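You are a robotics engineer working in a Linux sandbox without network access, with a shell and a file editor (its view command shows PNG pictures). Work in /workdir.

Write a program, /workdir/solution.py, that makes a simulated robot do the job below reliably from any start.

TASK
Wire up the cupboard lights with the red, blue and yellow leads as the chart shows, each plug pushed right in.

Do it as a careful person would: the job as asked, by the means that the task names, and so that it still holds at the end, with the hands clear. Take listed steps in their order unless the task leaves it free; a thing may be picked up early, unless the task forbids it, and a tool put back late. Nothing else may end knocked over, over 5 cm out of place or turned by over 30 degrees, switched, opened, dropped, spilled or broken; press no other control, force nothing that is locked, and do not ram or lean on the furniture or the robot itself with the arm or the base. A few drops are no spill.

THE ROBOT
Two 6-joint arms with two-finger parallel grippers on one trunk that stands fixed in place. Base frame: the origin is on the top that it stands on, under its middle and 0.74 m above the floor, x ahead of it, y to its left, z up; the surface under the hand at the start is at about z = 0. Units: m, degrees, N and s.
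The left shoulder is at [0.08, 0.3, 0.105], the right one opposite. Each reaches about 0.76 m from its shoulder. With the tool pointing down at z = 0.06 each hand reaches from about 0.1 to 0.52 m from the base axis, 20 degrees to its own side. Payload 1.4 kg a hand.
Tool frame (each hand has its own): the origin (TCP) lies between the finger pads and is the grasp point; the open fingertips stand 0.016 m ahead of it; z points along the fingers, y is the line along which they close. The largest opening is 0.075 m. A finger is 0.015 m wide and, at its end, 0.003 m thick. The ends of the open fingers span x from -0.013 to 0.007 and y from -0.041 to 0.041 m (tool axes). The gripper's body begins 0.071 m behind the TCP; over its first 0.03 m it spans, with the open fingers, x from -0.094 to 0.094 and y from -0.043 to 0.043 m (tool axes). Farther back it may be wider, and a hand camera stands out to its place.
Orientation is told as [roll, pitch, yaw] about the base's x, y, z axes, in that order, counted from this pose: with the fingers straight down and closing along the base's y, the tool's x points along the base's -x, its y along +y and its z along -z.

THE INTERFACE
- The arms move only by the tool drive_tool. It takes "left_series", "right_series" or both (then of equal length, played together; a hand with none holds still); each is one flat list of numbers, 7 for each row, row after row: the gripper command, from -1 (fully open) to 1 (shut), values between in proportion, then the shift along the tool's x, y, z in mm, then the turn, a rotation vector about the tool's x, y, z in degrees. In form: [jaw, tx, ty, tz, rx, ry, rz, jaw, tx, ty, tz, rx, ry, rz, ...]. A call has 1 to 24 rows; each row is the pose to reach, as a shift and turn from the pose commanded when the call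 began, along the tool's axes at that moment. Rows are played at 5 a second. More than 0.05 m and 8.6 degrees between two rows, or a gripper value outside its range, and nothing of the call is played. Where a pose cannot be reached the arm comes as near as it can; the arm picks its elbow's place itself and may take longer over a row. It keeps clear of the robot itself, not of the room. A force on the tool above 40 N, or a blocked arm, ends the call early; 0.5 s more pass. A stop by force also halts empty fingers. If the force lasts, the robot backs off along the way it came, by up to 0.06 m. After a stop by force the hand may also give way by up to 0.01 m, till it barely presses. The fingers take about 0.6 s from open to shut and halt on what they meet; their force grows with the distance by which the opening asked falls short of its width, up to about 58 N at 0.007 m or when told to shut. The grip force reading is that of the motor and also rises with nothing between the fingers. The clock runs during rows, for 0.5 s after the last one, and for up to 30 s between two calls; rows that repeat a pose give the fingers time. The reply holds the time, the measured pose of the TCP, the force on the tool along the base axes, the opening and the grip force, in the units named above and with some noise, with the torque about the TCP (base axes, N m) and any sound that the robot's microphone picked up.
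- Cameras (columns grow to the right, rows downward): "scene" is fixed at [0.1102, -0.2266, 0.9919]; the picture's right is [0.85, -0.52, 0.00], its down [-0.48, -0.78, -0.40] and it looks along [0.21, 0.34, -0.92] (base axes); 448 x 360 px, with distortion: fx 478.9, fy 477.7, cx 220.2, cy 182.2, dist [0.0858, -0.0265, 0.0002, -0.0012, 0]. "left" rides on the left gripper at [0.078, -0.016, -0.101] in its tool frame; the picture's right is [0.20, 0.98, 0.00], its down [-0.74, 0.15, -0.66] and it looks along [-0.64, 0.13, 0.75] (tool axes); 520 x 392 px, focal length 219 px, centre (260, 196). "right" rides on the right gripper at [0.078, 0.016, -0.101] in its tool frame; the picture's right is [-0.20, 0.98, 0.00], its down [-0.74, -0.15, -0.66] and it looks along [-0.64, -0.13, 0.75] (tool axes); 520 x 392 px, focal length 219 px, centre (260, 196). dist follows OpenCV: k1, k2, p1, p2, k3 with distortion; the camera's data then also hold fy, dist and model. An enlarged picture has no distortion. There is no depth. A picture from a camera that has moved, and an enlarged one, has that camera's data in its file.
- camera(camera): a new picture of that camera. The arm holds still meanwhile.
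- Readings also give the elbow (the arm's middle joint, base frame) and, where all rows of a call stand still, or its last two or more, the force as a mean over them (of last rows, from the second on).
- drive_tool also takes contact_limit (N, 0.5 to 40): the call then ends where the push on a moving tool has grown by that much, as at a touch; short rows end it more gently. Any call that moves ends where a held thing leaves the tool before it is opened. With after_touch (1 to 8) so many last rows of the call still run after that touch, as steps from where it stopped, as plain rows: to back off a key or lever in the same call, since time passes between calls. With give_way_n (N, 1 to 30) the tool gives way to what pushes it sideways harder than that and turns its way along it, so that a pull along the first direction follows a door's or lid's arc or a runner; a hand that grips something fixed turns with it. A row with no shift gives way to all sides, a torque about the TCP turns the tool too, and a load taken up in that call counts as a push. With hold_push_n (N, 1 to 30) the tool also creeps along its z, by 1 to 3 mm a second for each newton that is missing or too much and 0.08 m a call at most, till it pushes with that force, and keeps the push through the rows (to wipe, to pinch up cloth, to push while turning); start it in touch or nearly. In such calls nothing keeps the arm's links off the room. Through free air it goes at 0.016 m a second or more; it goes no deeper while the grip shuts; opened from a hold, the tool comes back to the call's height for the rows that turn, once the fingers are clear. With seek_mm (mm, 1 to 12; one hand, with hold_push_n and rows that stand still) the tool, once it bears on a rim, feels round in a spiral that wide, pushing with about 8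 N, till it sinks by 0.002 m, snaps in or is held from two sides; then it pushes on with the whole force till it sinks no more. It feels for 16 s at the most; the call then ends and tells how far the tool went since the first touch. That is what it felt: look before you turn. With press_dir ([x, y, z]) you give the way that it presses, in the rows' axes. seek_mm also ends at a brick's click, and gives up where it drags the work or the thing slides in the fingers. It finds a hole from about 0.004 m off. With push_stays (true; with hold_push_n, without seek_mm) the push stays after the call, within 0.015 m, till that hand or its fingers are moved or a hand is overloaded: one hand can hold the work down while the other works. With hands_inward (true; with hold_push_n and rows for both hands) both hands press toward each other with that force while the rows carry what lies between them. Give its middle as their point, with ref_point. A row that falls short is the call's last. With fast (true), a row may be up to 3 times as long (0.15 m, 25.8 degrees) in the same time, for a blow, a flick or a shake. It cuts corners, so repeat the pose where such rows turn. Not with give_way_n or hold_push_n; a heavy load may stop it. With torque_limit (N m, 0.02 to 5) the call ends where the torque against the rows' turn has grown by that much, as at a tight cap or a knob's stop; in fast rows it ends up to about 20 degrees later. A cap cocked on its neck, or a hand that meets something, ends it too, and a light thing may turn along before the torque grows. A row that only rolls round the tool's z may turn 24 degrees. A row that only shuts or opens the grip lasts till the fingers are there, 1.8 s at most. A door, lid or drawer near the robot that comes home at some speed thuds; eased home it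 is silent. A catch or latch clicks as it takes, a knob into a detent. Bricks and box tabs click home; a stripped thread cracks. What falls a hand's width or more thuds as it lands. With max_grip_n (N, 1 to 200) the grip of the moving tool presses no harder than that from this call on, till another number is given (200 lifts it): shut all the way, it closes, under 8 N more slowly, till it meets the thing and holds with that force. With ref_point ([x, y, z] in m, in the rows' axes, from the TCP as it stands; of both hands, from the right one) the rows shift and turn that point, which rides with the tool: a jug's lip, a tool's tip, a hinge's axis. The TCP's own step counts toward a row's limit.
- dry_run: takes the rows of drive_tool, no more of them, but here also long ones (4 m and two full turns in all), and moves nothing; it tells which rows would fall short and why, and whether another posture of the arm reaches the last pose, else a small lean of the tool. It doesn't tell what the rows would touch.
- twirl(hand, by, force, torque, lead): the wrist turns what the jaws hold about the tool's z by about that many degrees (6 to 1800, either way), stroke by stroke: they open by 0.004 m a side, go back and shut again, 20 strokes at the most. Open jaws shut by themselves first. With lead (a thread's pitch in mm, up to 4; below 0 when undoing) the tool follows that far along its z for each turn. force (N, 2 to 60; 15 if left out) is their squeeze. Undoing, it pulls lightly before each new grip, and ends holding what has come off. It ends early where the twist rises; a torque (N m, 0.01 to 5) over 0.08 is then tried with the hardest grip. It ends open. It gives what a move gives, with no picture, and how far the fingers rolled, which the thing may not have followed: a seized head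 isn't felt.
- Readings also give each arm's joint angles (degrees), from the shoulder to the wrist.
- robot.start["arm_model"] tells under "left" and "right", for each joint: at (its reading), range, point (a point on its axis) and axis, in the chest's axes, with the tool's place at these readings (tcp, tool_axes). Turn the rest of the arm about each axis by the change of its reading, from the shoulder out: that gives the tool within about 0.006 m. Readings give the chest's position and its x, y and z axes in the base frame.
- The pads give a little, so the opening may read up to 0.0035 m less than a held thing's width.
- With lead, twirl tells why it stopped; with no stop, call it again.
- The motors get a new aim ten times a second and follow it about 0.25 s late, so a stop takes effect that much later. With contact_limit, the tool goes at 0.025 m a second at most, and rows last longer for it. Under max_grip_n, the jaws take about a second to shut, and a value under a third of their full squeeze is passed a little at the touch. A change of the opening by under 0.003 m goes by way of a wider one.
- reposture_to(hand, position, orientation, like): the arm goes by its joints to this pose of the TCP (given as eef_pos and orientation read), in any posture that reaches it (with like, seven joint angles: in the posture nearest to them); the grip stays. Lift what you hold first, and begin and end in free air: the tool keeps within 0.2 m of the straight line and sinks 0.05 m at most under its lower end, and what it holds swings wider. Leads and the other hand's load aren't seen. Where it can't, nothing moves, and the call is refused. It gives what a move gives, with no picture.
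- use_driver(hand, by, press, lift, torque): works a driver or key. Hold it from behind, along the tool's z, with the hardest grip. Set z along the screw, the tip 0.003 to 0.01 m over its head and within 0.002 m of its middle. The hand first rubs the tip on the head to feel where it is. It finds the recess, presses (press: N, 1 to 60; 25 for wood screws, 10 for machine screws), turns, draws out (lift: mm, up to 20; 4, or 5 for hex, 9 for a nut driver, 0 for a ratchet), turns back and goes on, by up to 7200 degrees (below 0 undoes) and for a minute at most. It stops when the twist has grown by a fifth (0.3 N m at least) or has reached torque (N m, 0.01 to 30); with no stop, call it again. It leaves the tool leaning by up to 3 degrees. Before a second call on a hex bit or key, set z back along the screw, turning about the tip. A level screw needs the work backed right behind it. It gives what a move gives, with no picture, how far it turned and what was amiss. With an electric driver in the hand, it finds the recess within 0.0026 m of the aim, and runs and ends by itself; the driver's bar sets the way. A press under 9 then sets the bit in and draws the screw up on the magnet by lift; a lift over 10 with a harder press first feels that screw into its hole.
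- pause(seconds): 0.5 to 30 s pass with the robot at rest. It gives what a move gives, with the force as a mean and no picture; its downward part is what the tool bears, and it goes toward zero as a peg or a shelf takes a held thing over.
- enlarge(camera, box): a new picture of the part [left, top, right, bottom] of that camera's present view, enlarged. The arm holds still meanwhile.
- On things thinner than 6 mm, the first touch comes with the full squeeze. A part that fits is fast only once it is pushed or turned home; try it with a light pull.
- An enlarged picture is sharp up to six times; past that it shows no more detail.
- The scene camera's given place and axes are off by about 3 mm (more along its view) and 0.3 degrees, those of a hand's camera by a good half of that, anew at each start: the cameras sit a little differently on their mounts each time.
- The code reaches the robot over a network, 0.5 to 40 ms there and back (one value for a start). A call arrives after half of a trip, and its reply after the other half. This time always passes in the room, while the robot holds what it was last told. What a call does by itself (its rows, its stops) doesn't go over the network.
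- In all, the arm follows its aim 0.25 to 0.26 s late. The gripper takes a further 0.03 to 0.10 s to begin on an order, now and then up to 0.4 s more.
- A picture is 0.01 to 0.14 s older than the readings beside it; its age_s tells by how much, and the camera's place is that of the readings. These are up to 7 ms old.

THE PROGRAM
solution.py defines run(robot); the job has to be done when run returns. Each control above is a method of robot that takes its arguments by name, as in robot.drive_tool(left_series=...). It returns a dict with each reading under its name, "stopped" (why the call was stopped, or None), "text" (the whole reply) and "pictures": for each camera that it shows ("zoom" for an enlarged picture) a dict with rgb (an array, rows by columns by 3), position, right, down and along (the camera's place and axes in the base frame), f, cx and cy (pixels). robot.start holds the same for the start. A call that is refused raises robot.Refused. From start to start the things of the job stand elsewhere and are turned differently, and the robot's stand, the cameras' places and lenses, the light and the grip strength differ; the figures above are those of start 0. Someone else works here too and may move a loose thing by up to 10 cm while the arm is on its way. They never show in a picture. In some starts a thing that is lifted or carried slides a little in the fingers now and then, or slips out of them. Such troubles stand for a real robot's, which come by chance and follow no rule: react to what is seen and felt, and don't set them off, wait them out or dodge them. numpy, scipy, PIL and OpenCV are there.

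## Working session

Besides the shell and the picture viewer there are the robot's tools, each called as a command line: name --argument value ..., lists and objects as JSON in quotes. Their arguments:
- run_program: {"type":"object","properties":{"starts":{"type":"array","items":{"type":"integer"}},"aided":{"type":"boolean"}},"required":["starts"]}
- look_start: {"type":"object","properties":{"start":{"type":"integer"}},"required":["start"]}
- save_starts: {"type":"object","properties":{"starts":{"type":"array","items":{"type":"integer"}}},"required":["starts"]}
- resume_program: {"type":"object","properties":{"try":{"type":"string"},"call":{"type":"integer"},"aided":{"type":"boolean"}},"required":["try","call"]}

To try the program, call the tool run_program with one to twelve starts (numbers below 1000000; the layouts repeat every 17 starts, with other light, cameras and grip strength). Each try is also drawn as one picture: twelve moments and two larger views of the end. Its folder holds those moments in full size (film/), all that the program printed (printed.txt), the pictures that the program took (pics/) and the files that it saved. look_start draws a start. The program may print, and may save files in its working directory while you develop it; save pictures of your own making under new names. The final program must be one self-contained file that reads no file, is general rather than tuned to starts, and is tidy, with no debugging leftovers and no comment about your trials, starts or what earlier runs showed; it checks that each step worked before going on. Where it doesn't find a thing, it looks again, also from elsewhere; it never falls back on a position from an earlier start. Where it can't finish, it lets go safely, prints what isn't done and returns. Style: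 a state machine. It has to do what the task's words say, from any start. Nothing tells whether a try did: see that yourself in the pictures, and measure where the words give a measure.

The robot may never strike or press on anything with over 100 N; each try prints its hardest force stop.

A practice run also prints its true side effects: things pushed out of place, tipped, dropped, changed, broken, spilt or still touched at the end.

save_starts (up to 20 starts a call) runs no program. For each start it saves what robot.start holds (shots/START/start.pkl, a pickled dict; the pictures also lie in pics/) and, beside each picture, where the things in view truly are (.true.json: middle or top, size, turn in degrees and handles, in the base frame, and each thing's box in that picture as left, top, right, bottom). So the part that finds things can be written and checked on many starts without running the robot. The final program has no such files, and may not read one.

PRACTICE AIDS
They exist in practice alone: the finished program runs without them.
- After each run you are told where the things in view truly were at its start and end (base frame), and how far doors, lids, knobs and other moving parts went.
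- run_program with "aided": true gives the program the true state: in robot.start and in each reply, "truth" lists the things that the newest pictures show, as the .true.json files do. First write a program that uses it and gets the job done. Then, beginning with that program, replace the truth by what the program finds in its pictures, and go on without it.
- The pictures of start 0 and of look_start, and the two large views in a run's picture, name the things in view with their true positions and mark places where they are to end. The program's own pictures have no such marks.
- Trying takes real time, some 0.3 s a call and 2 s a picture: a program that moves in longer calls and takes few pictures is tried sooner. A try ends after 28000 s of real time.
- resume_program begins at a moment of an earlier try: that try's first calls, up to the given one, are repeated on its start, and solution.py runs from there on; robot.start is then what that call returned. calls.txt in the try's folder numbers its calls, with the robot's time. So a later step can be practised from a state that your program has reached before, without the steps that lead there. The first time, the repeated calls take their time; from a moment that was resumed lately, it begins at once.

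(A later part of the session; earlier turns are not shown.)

View /workdir/v/sc0.png

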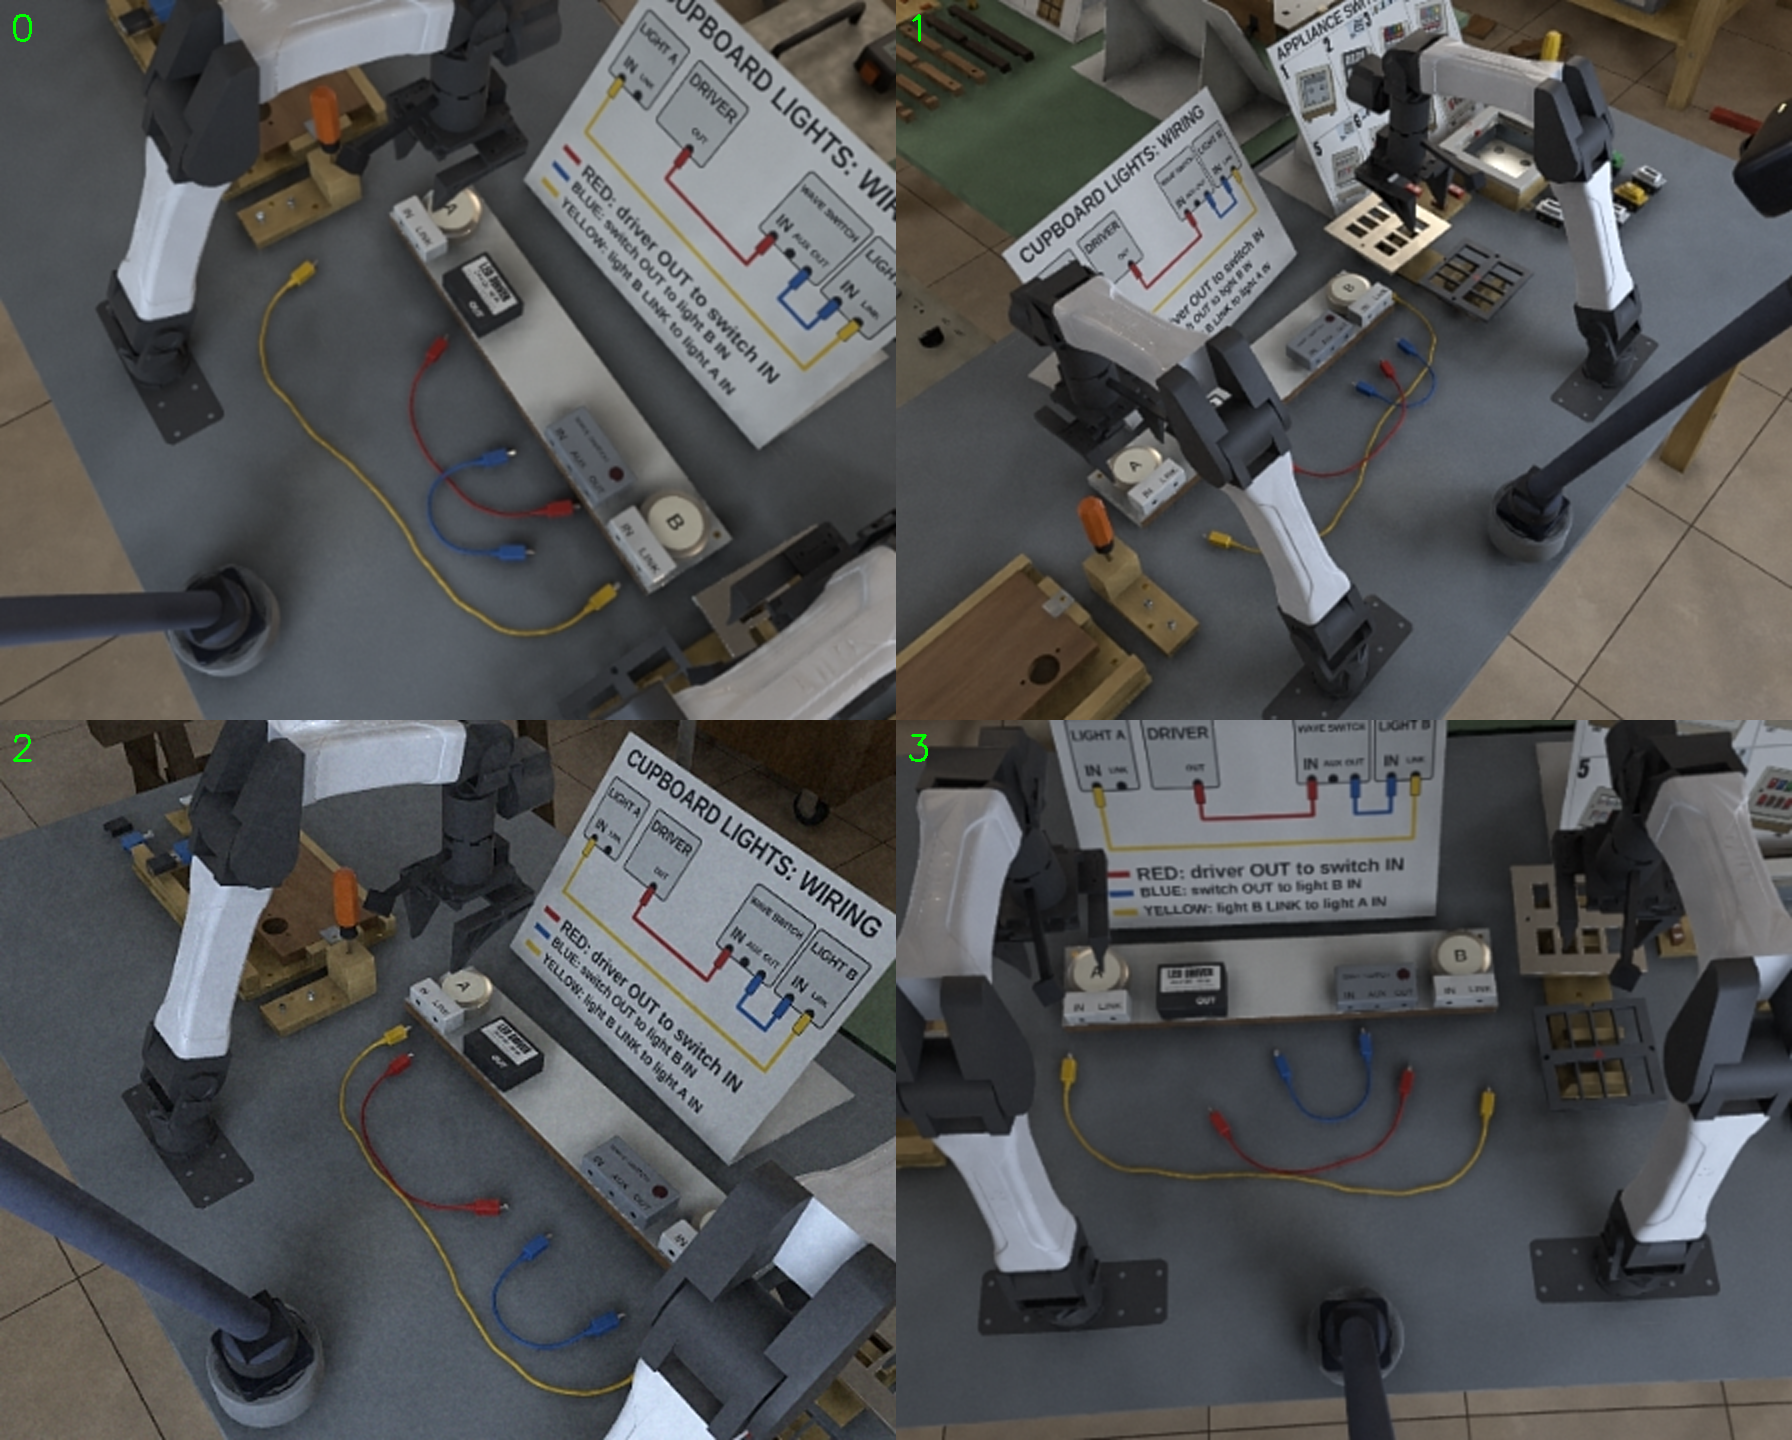

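View /workdir/v/sc1.png

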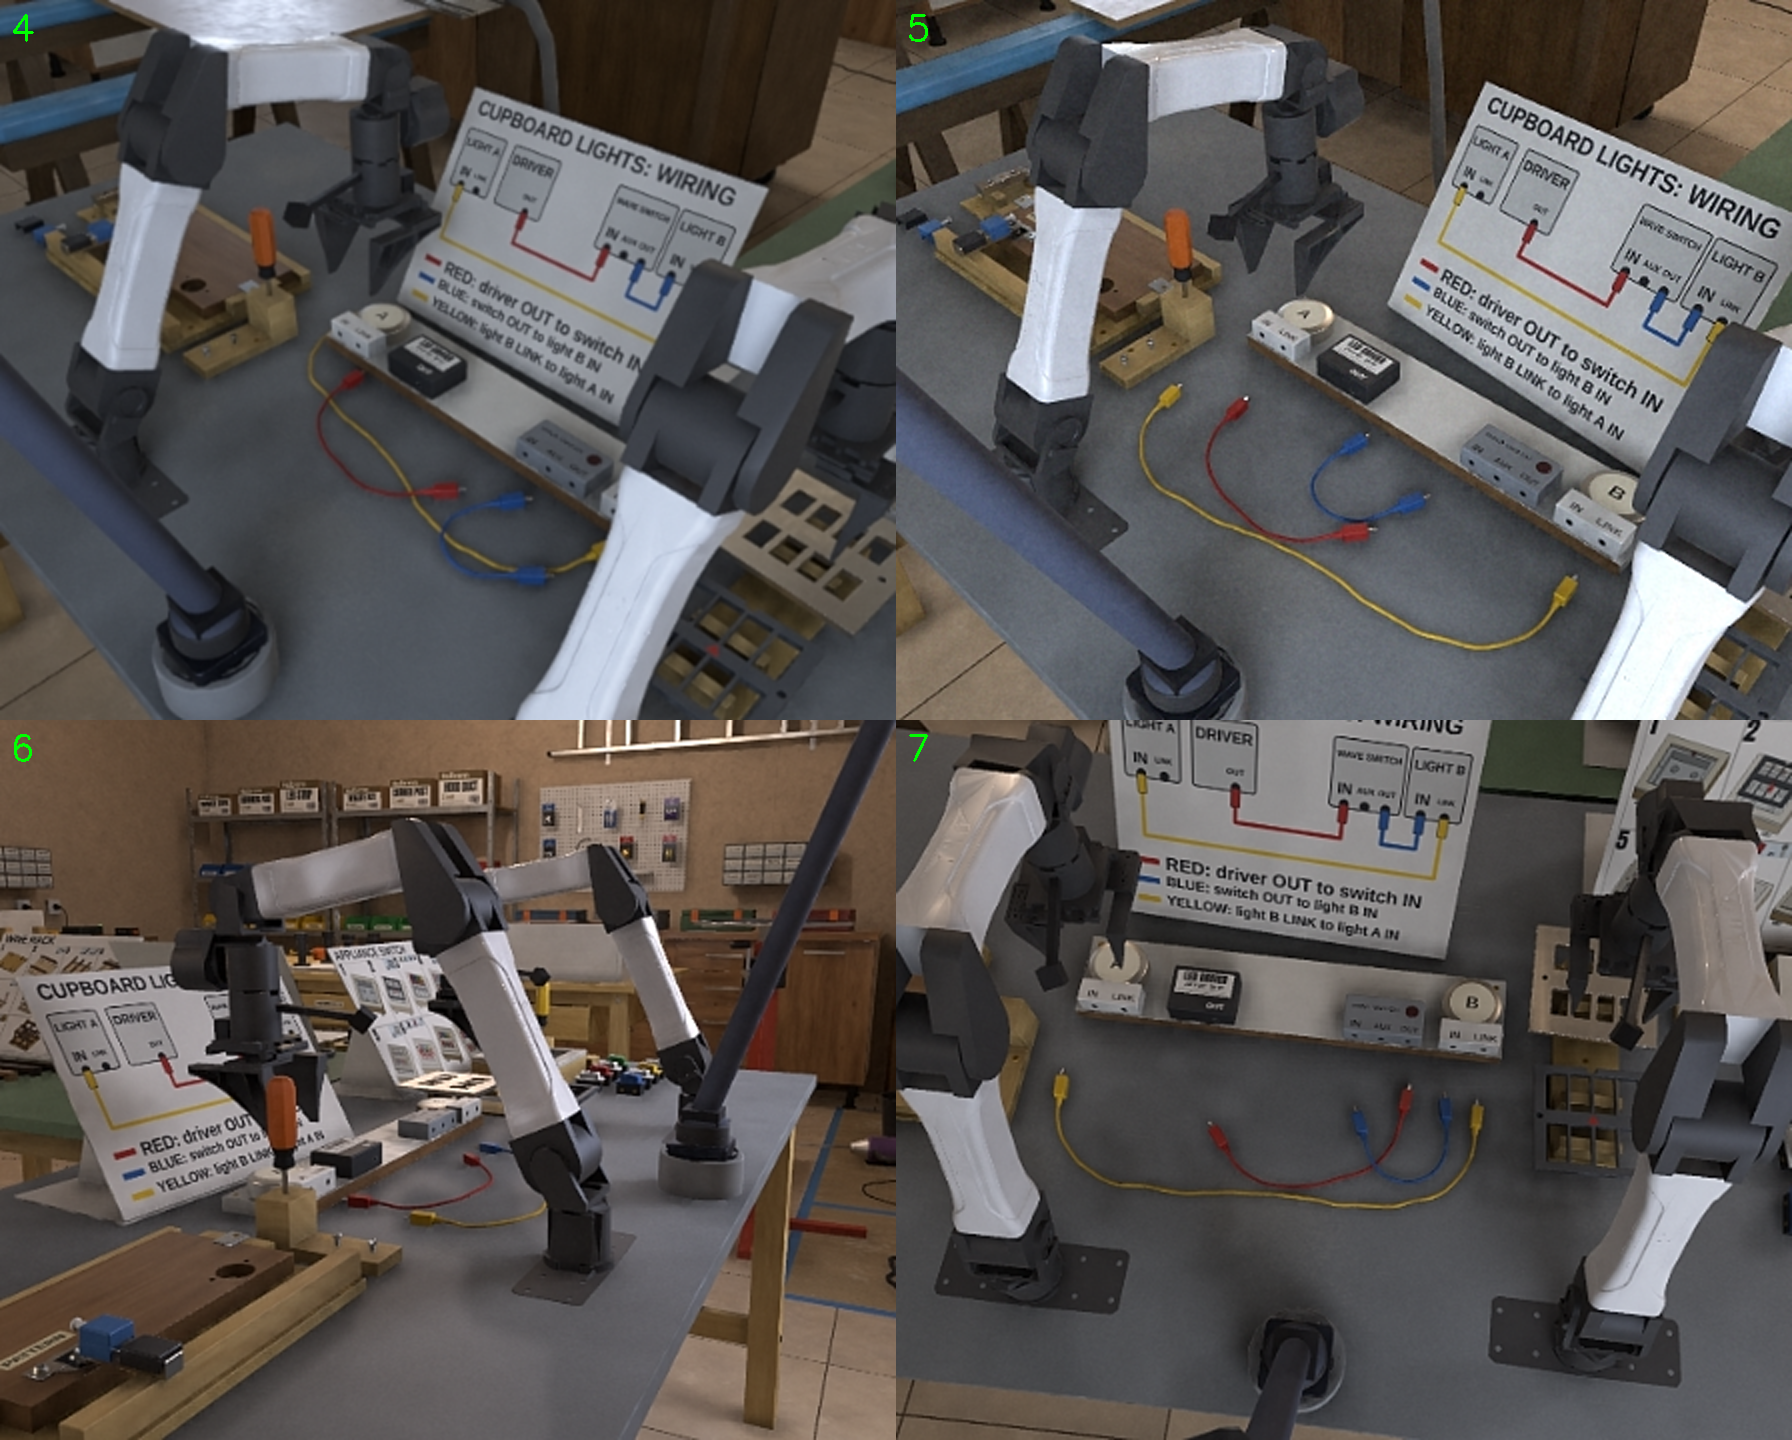

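View /workdir/v/sc2.png

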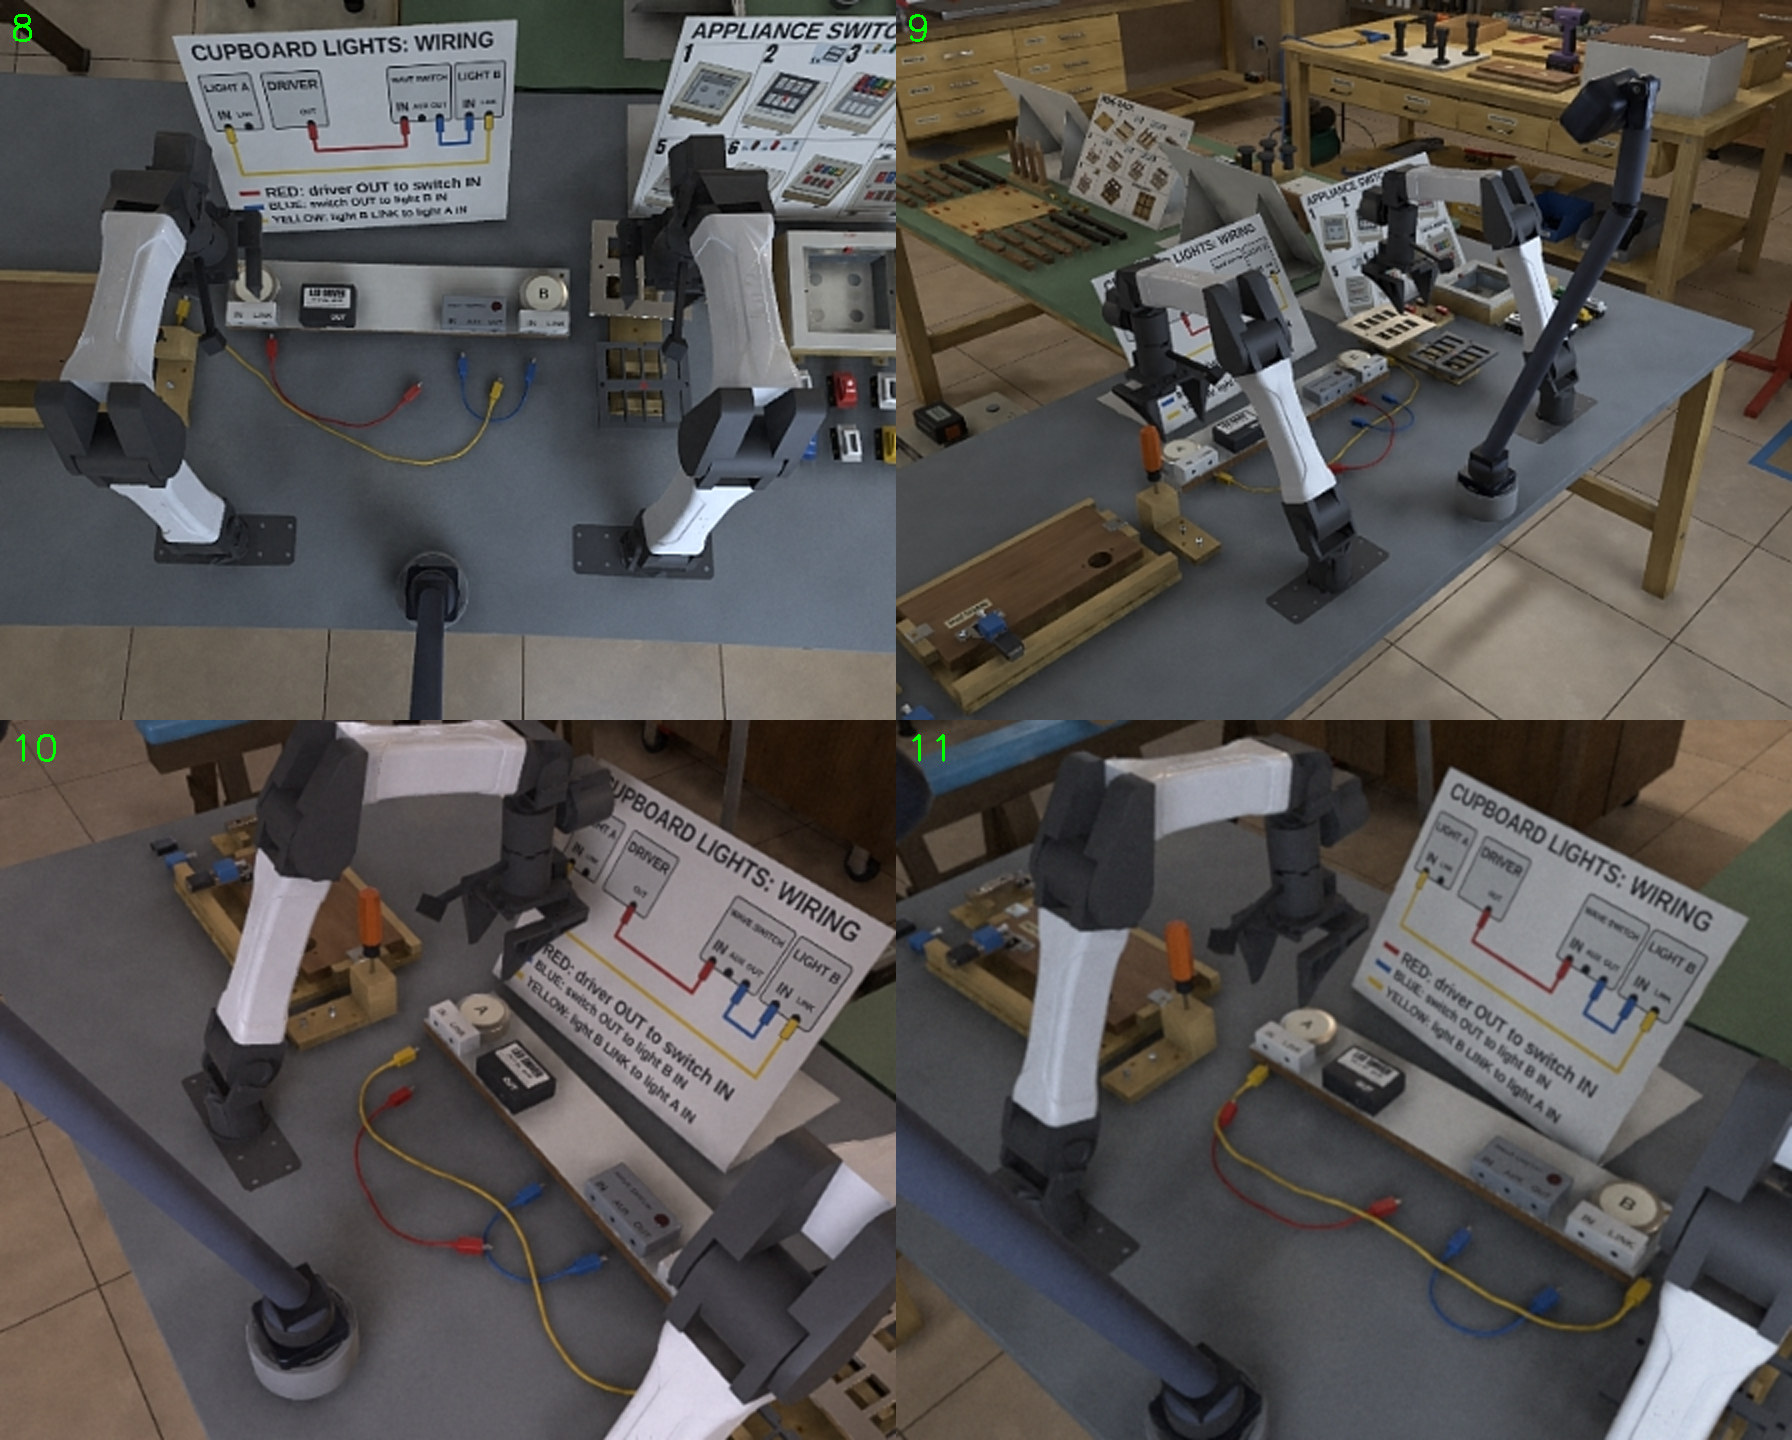

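View /workdir/v/sc3.png

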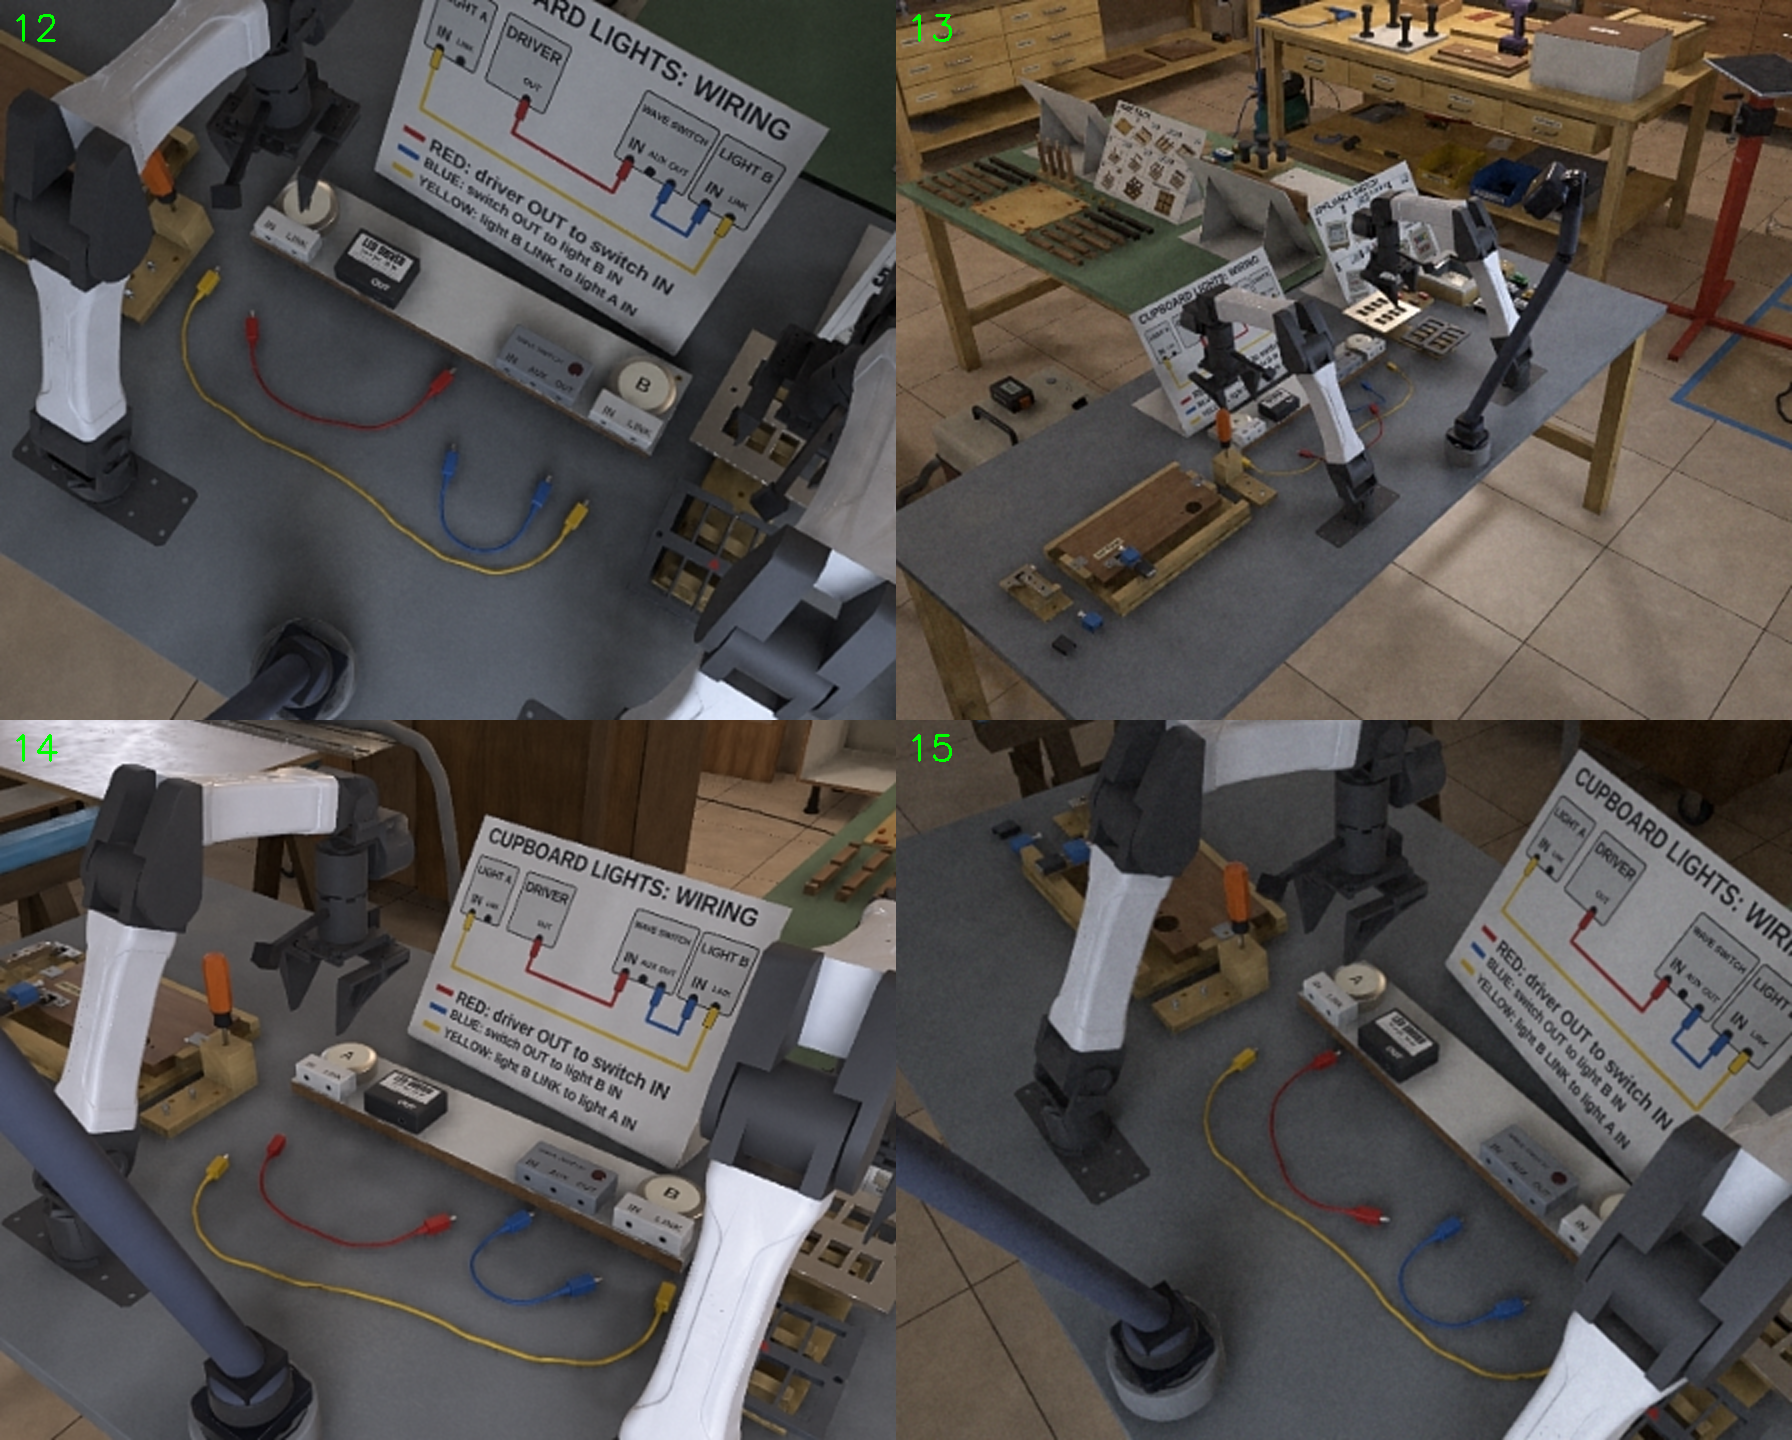

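```bash
cd /workdir; python3 -c "
import json
names=set()
for i in range(17):
    t=json.load(open(f'shots/{i}/pics/000_scene.true.json'))['things']
    print(i, ' | '.join('%s %d,%d,%d y%d t%d'%(x['name'][0],*[c*1000 for c in x['centre']],x['yaw'],x['tilt']) for x in t if 'plug' in x['name']))
    print('    ',[(x['name'][:6],x['centre']) for x in t if x['name'] in('orange cross screwdriver','grid frame','steel face plate')])
    names|={x['name'] for x in t}
print(names)
"
python3 -c "
import pickle, numpy as np, cv2
ims=[]
for i in [1,4,8,13]:
    s=pickle.load(open(f'shots/{i}/start.pkl','rb'))
    ims.append(np.vstack([s['pictures'][c]['rgb'][::-1,::-1] for c in ('left','right')]))
    print({k:v for k,v in s['pictures']['left'].items() if k!='rgb'})
cv2.imwrite('v/a.png',np.hstack(ims)[...,::-1])
"
```

```text
0 r 332,148,7 y-128 t90 | r 347,-76,7 y162 t90 | b 319,6,7 y162 t87 | b 280,-89,7 y50 t90 | y 249,312,7 y-137 t90 | y 333,-174,7 y161 t90
     [('steel ', [0.472, -0.297, 0.04]), ('orange', [0.341, 0.395, 0.093]), ('grid f', [0.297, -0.297, 0.04])]
1 r 301,-87,7 y155 t86 | b 301,-37,7 y-173 t88 | b 308,-140,7 y173 t88 | y 284,274,7 y-114 t90 | y 396,-206,7 y143 t90
     [('steel ', [0.472, -0.297, 0.04]), ('orange', [0.341, 0.395, 0.093]), ('grid f', [0.297, -0.297, 0.04])]
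2 r 311,245,7 y-149 t90 | r 271,24,7 y133 t90 | b 282,-43,7 y-143 t90 | b 281,-145,7 y137 t90 | y 334,288,7 y-153 t90
     [('steel ', [0.472, -0.297, 0.04]), ('orange', [0.341, 0.395, 0.093]), ('grid f', [0.297, -0.297, 0.04])]
3 r 246,142,7 y-148 t90 | r 285,-79,7 y147 t90 | b 313,67,7 y-130 t90 | b 335,-34,7 y150 t90 | y 320,318,7 y-149 t90 | y 253,-171,7 y137 t90
     [('steel ', [0.472, -0.297, 0.04]), ('orange', [0.341, 0.395, 0.093]), ('grid f', [0.297, -0.297, 0.04])]
4 r 344,238,7 y-173 t88 | r 291,20,7 y140 t90 | b 331,-39,7 y157 t90 | b 271,-119,7 y88 t90 | y 436,337,7 y-148 t90 | y 347,-148,7 y-122 t90
     [('steel ', [0.472, -0.297, 0.04]), ('orange', [0.341, 0.395, 0.093]), ('grid f', [0.297, -0.297, 0.04])]
5 r 281,244,7 y-151 t90 | r 238,24,7 y135 t90 | b 331,107,7 y-160 t90 | b 307,7,7 y128 t90 | y 243,319,7 y-138 t90 | y 320,-169,7 y161 t90
     [('steel ', [0.472, -0.297, 0.04]), ('orange', [0.341, 0.395, 0.093]), ('grid f', [0.297, -0.297, 0.04])]
6 r 343,244,7 y-151 t90 | r 298,24,7 y135 t90 | b 300,-43,7 y-152 t90 | y 249,267,7 y-142 t90
     [('steel ', [0.472, -0.297, 0.04]), ('orange', [0.341, 0.395, 0.093]), ('grid f', [0.297, -0.297, 0.04])]
7 r 236,127,7 y-169 t90 | r 309,-86,7 y168 t90 | b 273,-35,7 y-159 t87 | b 303,-134,7 y95 t90 | y 276,322,7 y-134 t90 | y 298,-171,7 y157 t90
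     [('steel ', [0.472, -0.297, 0.04]), ('orange', [0.341, 0.395, 0.093]), ('grid f', [0.297, -0.297, 0.04])]
8 r 343,255,7 y-153 t90 | r 280,40,7 y128 t90 | b 323,-35,7 y-145 t90 | b 318,-138,7 y134 t90 | y 400,394,7 y-175 t90 | y 287,-86,7 y164 t90
     [('steel ', [0.472, -0.297, 0.04]), ('orange', [0.341, 0.395, 0.093]), ('grid f', [0.297, -0.297, 0.04])]
9 r 233,108,7 y-42 t90 | r 350,-84,7 y-176 t87 | b 300,-24,7 y-165 t88 | b 317,-126,7 y93 t90 | y 348,255,7 y-129 t90 | y 413,-234,7 y150 t90
     [('steel ', [0.472, -0.297, 0.04]), ('orange', [0.341, 0.395, 0.093]), ('grid f', [0.297, -0.297, 0.04])]
10 r 236,233,7 y-9 t90 | r 193,13,7 y133 t90 | b 283,36,7 y-14 t90 | b 282,-67,7 y65 t90 | y 274,289,7 y-9 t90
     [('steel ', [0.422, -0.297, 0.04]), ('orange', [0.291, 0.395, 0.093]), ('grid f', [0.247, -0.297, 0.04])]
11 r 281,269,7 y62 t90 | r 289,44,7 y-16 t90 | b 306,-40,7 y-24 t90 | b 302,-143,7 y-7 t90 | y 350,288,7 y129 t90 | y 369,-205,7 y-34 t90
     [('steel ', [0.472, -0.297, 0.04]), ('orange', [0.341, 0.395, 0.093]), ('grid f', [0.297, -0.297, 0.04])]
12 r 278,259,7 y-125 t90 | r 333,41,7 y161 t90 | b 257,-14,7 y-134 t90 | b 279,-115,7 y153 t90 | y 300,335,7 y-150 t90 | y 276,-158,7 y149 t90
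     [('steel ', [0.472, -0.297, 0.04]), ('orange', [0.341, 0.395, 0.093]), ('grid f', [0.297, -0.297, 0.04])]
13 r 264,235,7 y-163 t90 | b 323,-49,7 y142 t90 | y 346,341,7 y-140 t90 | y 324,-152,7 y139 t90
     [('steel ', [0.472, -0.297, 0.04]), ('orange', [0.341, 0.395, 0.093]), ('grid f', [0.297, -0.297, 0.04])]
14 r 278,257,7 y-139 t90 | r 283,32,7 y147 t90 | b 335,-32,7 y-165 t90 | b 297,-127,7 y116 t90 | y 212,281,7 y-133 t90 | y 332,-197,7 y166 t90
     [('steel ', [0.472, -0.297, 0.04]), ('orange', [0.341, 0.395, 0.093]), ('grid f', [0.297, -0.297, 0.04])]
15 r 338,221,7 y-165 t90 | r 243,17,7 y121 t90 | b 299,-44,7 y-154 t90 | b 285,-145,7 y134 t90 | y 263,279,7 y-140 t90 | y 328,-210,7 y159 t90
     [('steel ', [0.472, -0.297, 0.04]), ('orange', [0.341, 0.395, 0.093]), ('grid f', [0.297, -0.297, 0.04])]
16 r 230,134,7 y-104 t90 | r 288,-82,7 y168 t88 | b 297,-40,7 y5 t90 | b 331,-137,7 y153 t90 | y 329,294,7 y-153 t90 | y 200,-182,7 y127 t90
     [('steel ', [0.472, -0.297, 0.04]), ('orange', [0.341, 0.395, 0.093]), ('grid f', [0.297, -0.297, 0.04])]
{'red plug', 'grid frame', 'blue link lead', 'orange cross screwdriver', 'hinge screw', 'yellow link lead', 'red fuse carrier', 'wiring chart', 'steel face plate', 'yellow plug', 'red link lead', 'appliance switch leaflet', 'blue plug', 'brown fuse carrier', 'white fuse module'}
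{'position': array([0.3208, 0.2797, 0.2174]), 'right': array([-0.2099,  0.9777, -0.0065]), 'down': array([0.7457, 0.1643, 0.6456]), 'along': array([ 0.6323,  0.1306, -0.7637]), 'f': 218.9, 'cx': 260.0, 'cy': 196.0, 'age_s': 0.037}
{'position': array([0.3199, 0.2785, 0.2172]), 'right': array([-0.2057,  0.9786, -0.0109]), 'down': array([0.7472, 0.1643, 0.6439]), 'along': array([ 0.6319,  0.1243, -0.7651]), 'f': 218.9, 'cx': 260.0, 'cy': 196.0, 'age_s': 0.091}
{'position': array([0.3207, 0.279 , 0.2181]), 'right': array([-0.2087,  0.978 , -0.0064]), 'down': array([0.7484, 0.1639, 0.6427]), 'along': array([ 0.6296,  0.1294, -0.7661]), 'f': 218.9, 'cx': 260.0, 'cy': 196.0, 'age_s': 0.123}
{'position': array([0.3221, 0.2785, 0.2172]), 'right': array([-0.21  ,  0.9776, -0.0116]), 'down': array([0.7423, 0.1671, 0.6489]), 'along': array([ 0.6364,  0.1277, -0.7607]), 'f': 218.9, 'cx': 260.0, 'cy': 196.0, 'age_s': 0.116}
```

View /workdir/v/a.png

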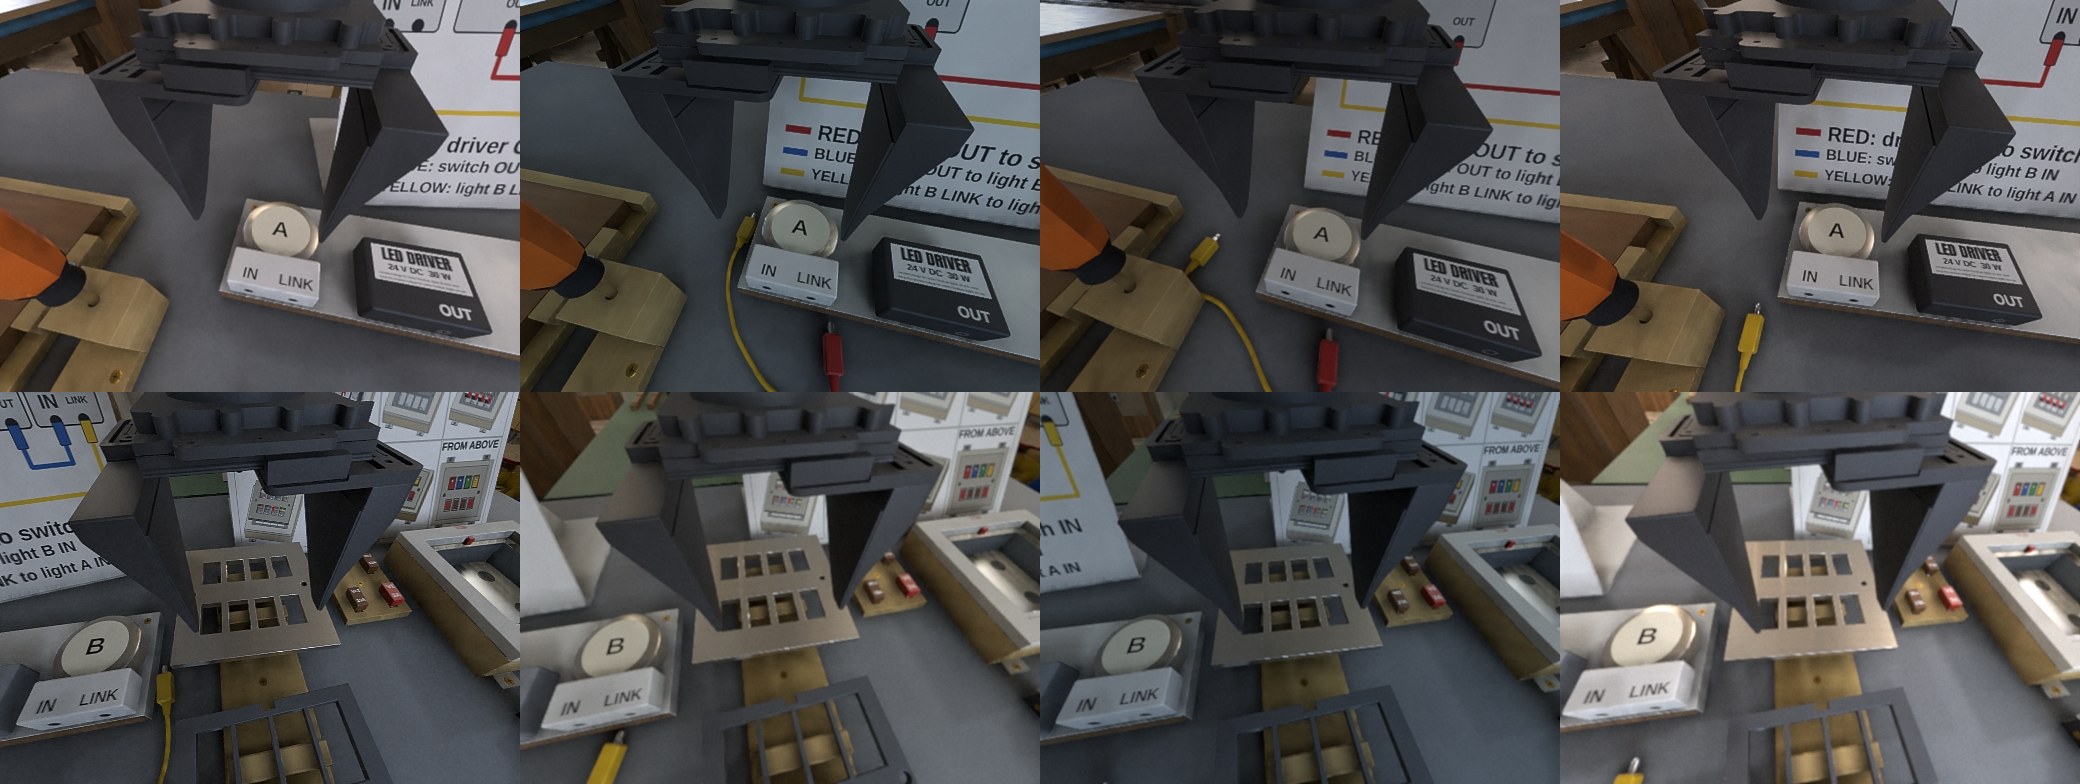

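```bash
cd /workdir; mkdir -p dev; cat > dev/base.py <<'EOF'
import numpy as np, pickle, time
from scipy.spatial.transform import Rotation as Rot
R0=np.diag([-1.,1,-1])
def rpy(r,p,y): return Rot.from_euler('xyz',[r,p,y],degrees=True).as_matrix()@R0
class Rob:
    def __init__(s,robot):
        s.r=robot; s.last=robot.start; s.log=[('start',{},robot.start)]; s.jaw={'left':-1,'right':-1}
    def call(s,name,**k):
        t=time.time()
        o=getattr(s.r,name)(**k); s.log.append((name,k,o))
        if 'left_eef_pos' in o: s.last=o
        return o
    def pose(s,h): return np.array(s.last[h+'_eef_pos']),rpy(*s.last[h+'_orientation'])
    def rel(s,h,d,rv=(0,0,0),jaw=None,step=0.04,hold=0,**k):
        p,R=s.pose(h)
        if jaw is not None: s.jaw[h]=jaw
        d=R.T@np.array(d,float); rv=R.T@np.array(rv,float)
        n=int(max(1,np.ceil(np.linalg.norm(d)/step),np.ceil(np.linalg.norm(rv)/7)))
        rows=[]
        for i in list(range(1,n+1))+[n]*hold: rows+=[s.jaw[h],*(d*1000*i/n),*(rv*i/n)]
        return s.call('drive_tool',**{h+'_series':[float(x) for x in rows]},**k)
    def go(s,h,pos,Rt,**k):
        p,R=s.pose(h)
        return s.rel(h,np.array(pos)-p,Rot.from_matrix(Rt@R.T).as_rotvec(degrees=True),**k)
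    def show(s,h,tag=''):
        o=s.last; print(tag,o['clock'],o[h+'_eef_pos'],o[h+'_orientation'],o[h+'_contact_force'],o[h+'_finger_gap'],o[h+'_joint angles'],o['stopped'],list(o.get('pictures',{})))
    def save(s): pickle.dump(s.log,open('log.pkl','wb'))
EOF
cat > dev/e1.py <<'EOF'
def run(robot):
    b=Rob(robot)
    o=b.call('enlarge',camera='left',box=[190,70,320,200]); print(o['text']); print({k:(v.shape if k=='rgb' else v) for k,v in o['pictures']['zoom'].items()})
    o=b.call('enlarge',camera='left',box=[0,0,520,392]);print({k:(v.shape if k=='rgb' else v) for k,v in o['pictures']['zoom'].items()})
    o=b.call('enlarge',camera='left',box=[220,100,280,140]);print({k:(v.shape if k=='rgb' else v) for k,v in o['pictures']['zoom'].items()})
    o=b.call('enlarge',camera='scene',box=[170,0,290,120])
    o=b.rel('left',[0,0,0.05]); print(o['text']); b.show('left')
    for y in (0.28,0.2,0.12,0.04):
        b.go('left',[0.35,y,0.10 if y<0.25 else 0.16],rpy(0,0,0)); b.show('left')
        b.call('enlarge',camera='left',box=[130,60,390,256])
    b.go('left',[0.37,0.25,0.2],rpy(0,0,0)); b.show('left')
    b.rel('right',[0,0,0.05])
    for y in (-0.2,-0.13,-0.06,0.02):
        b.go('right',[0.35,y,0.10],rpy(0,0,0)); b.show('right')
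        b.call('enlarge',camera='right',box=[130,60,390,256])
    o=b.call('camera',camera='scene'); print(o['text'])
    o=b.call('enlarge',camera='scene',box=[200,100,400,300])
    b.save()
EOF
cat dev/base.py dev/e1.py > solution.py
```

```text
(no output)
```

run_program --starts '[0]' --aided true

```text
start 0: the program ran to its end; ended at 12 s after 25 calls; force stops 0; side effects: none; picture: runs/003_start0/film.png
truly, at the start (base frame, m): red link lead middle [0.28, 0.033, 0.003]; red plug middle [0.332, 0.148, 0.007], turned -128.0 degrees; red plug middle [0.347, -0.076, 0.007], turned 162.0 degrees; blue link lead middle [0.248, -0.019, 0.005]; blue plug middle [0.319, 0.006, 0.007], turned 162.0 degrees; blue plug middle [0.28, -0.089, 0.007], turned 50.0 degrees; yellow link lead middle [0.2, 0.052, 0.002]; yellow plug middle [0.249, 0.312, 0.007], turned -137.0 degrees; yellow plug middle [0.333, -0.174, 0.007], turned 161.0 degrees; steel face plate middle [0.472, -0.297, 0.04], turned -92.0 degrees; orange cross screwdriver middle [0.341, 0.395, 0.093], turned 0.0 degrees; grid frame middle [0.297, -0.297, 0.04], turned -88.0 degrees; brown fuse carrier middle [0.457, -0.421, 0.016], turned -90.0 degrees; red fuse carrier middle [0.457, -0.465, 0.016], turned -90.0 degrees; brown fuse carrier middle [0.513, -0.465, 0.016], turned -90.0 degrees; white fuse module middle [0.302, -0.528, 0.018], turned -85.0 degrees
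truly, at the end (base frame, m): red link lead middle [0.28, 0.033, 0.003]; red plug middle [0.332, 0.148, 0.007], turned -128.0 degrees; red plug middle [0.347, -0.076, 0.007], turned 162.0 degrees; blue link lead middle [0.248, -0.019, 0.005]; blue plug middle [0.319, 0.006, 0.007], turned 162.0 degrees; blue plug middle [0.28, -0.089, 0.007], turned 50.0 degrees; yellow link lead middle [0.2, 0.052, 0.002]; yellow plug middle [0.249, 0.312, 0.007], turned -137.0 degrees; yellow plug middle [0.333, -0.174, 0.007], turned 161.0 degrees; orange cross screwdriver middle [0.341, 0.395, 0.093], turned 0.0 degrees; wiring chart middle [0.65, 0.084, 0.133], turned -86.0 degrees; grid frame middle [0.297, -0.297, 0.04], turned -88.0 degrees; steel face plate middle [0.472, -0.297, 0.04], turned -92.0 degrees
, 'along': array([ 0.6333,  0.1261, -0.7635]), 'f': 218.9, 'cx': 260.0, 'cy': 196.0, 'age_s': 0.046, 'rgb': (392, 520, 3)}
{'position': array([0.322 , 0.279 , 0.2176]), 'right': array([-0.2062,  0.9785, -0.0094]), 'down': array([0.7459, 0.1634, 0.6457]), 'along': array([ 0.6334,  0.126 , -0.7635]), 'f': 1897.5, 'cx': 346.7, 'cy': 854.7, 'age_s': 0.053, 'rgb': (392, 520, 3)}
clock: 1.1
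left_eef_pos: [0.3975, 0.2943, 0.1526]
left_orientation: [-0.7, -0.6, 0.2]
left_contact_force: [-5.8, -0.4, -2.4]
left_moment: [0.01, -0.04, 0.0]
left_finger_gap: 0.075
left_grasp_force: 0.2
left_joint angles: [0.5, 25.1, 0.0, 67.4, 86.9, 89.3, 0.7]
left_elbow: [0.1921, 0.299, 0.3439]
left hand out of reach, approached as far as the arm can: row 2 (row 2: joint 4 at its end (1 is at the shoulder); short by 0.014 m and 0.0 degrees)
right_eef_pos: [0.3982, -0.2943, 0.1221]
right_orientation: [0.7, 1.1, -0.3]
right_contact_force: [-0.9, 0.3, -0.6]
right_moment: [0.05, 0.0, 0.02]
right_finger_gap: 0.075
right_grasp_force: 0.0
right_joint angles: [0.5, 25.9, 0.0, 73.6, 81.6, 89.2, 0.7]
right_elbow: [0.195, -0.299, 0.343]
left joints allow a turn about the tool's z of: [120.0, -120.0]
chest position: [0.0, -0.0001, 0.1051]
chest axes: [[1.0, 0.0, 0.0], [0.0, 1.0, 0.0], [0.0, 0.0, 1.0]]
 1.1 [0.3975, 0.2943, 0.1526] [-0.7, -0.6, 0.2] [-5.8, -0.4, -2.4] 0.075 [0.5, 25.1, 0.0, 67.4, 86.9, 89.3, 0.7] None []
 2.0 [0.3513, 0.281, 0.1587] [-0.6, 1.5, -0.3] [4.5, 1.2, 3.1] 0.075 [3.0, 16.0, 0.0, 78.9, 86.6, 89.3, 2.6] None []
 3.2 [0.3468, 0.1991, 0.1065] [-0.2, -0.2, -1.0] [0.8, 0.4, 2.5] 0.075 [17.0, 16.0, 0.0, 90.5, 73.3, 89.9, 16.0] None []
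 4.1 [0.3515, 0.1211, 0.0937] [0.0, -0.9, -0.5] [-5.2, 2.4, -1.4] 0.075 [28.3, 23.4, 0.0, 83.2, 72.5, 90.4, 27.8] None []
 5.3 [0.3576, 0.0392, 0.1001] [-0.3, -0.8, 0.9] [-6.0, 4.3, -2.2] 0.075 [37.4, 35.8, 0.0, 62.9, 80.4, 90.3, 38.3] None []
 6.7 [0.3656, 0.1448, 0.1462] [0.8, 0.5, 2.3] [5.3, -2.2, 1.2] 0.075 [24.0, 26.3, 0.0, 67.3, 87.2, 90.5, 26.2] None []
 8.7 [0.3441, -0.2009, 0.0975] [0.2, 3.1, 1.5] [5.6, 1.5, 1.1] 0.075 [16.5, 18.5, 0.0, 89.9, 74.5, 89.1, 15.0] None []
 9.7 [0.3508, -0.1303, 0.1049] [0.7, -2.0, 0.2] [-5.0, -2.2, -1.8] 0.075 [27.1, 21.0, 0.0, 83.9, 73.1, 90.3, 26.9] None []
 10.7 [0.3599, -0.0582, 0.0971] [0.2, -1.7, -0.4] [-5.5, -4.0, -2.5] 0.075 [35.4, 32.6, 0.0, 68.7, 77.3, 90.8, 35.8] None []
 11.6 [0.3533, 0.0033, 0.0995] [0.0, -0.8, -0.4] [-6.9, -7.5, -2.6] 0.075 [42.1, 43.8, 0.0, 49.8, 85.9, 90.5, 42.5] None []
taken
```

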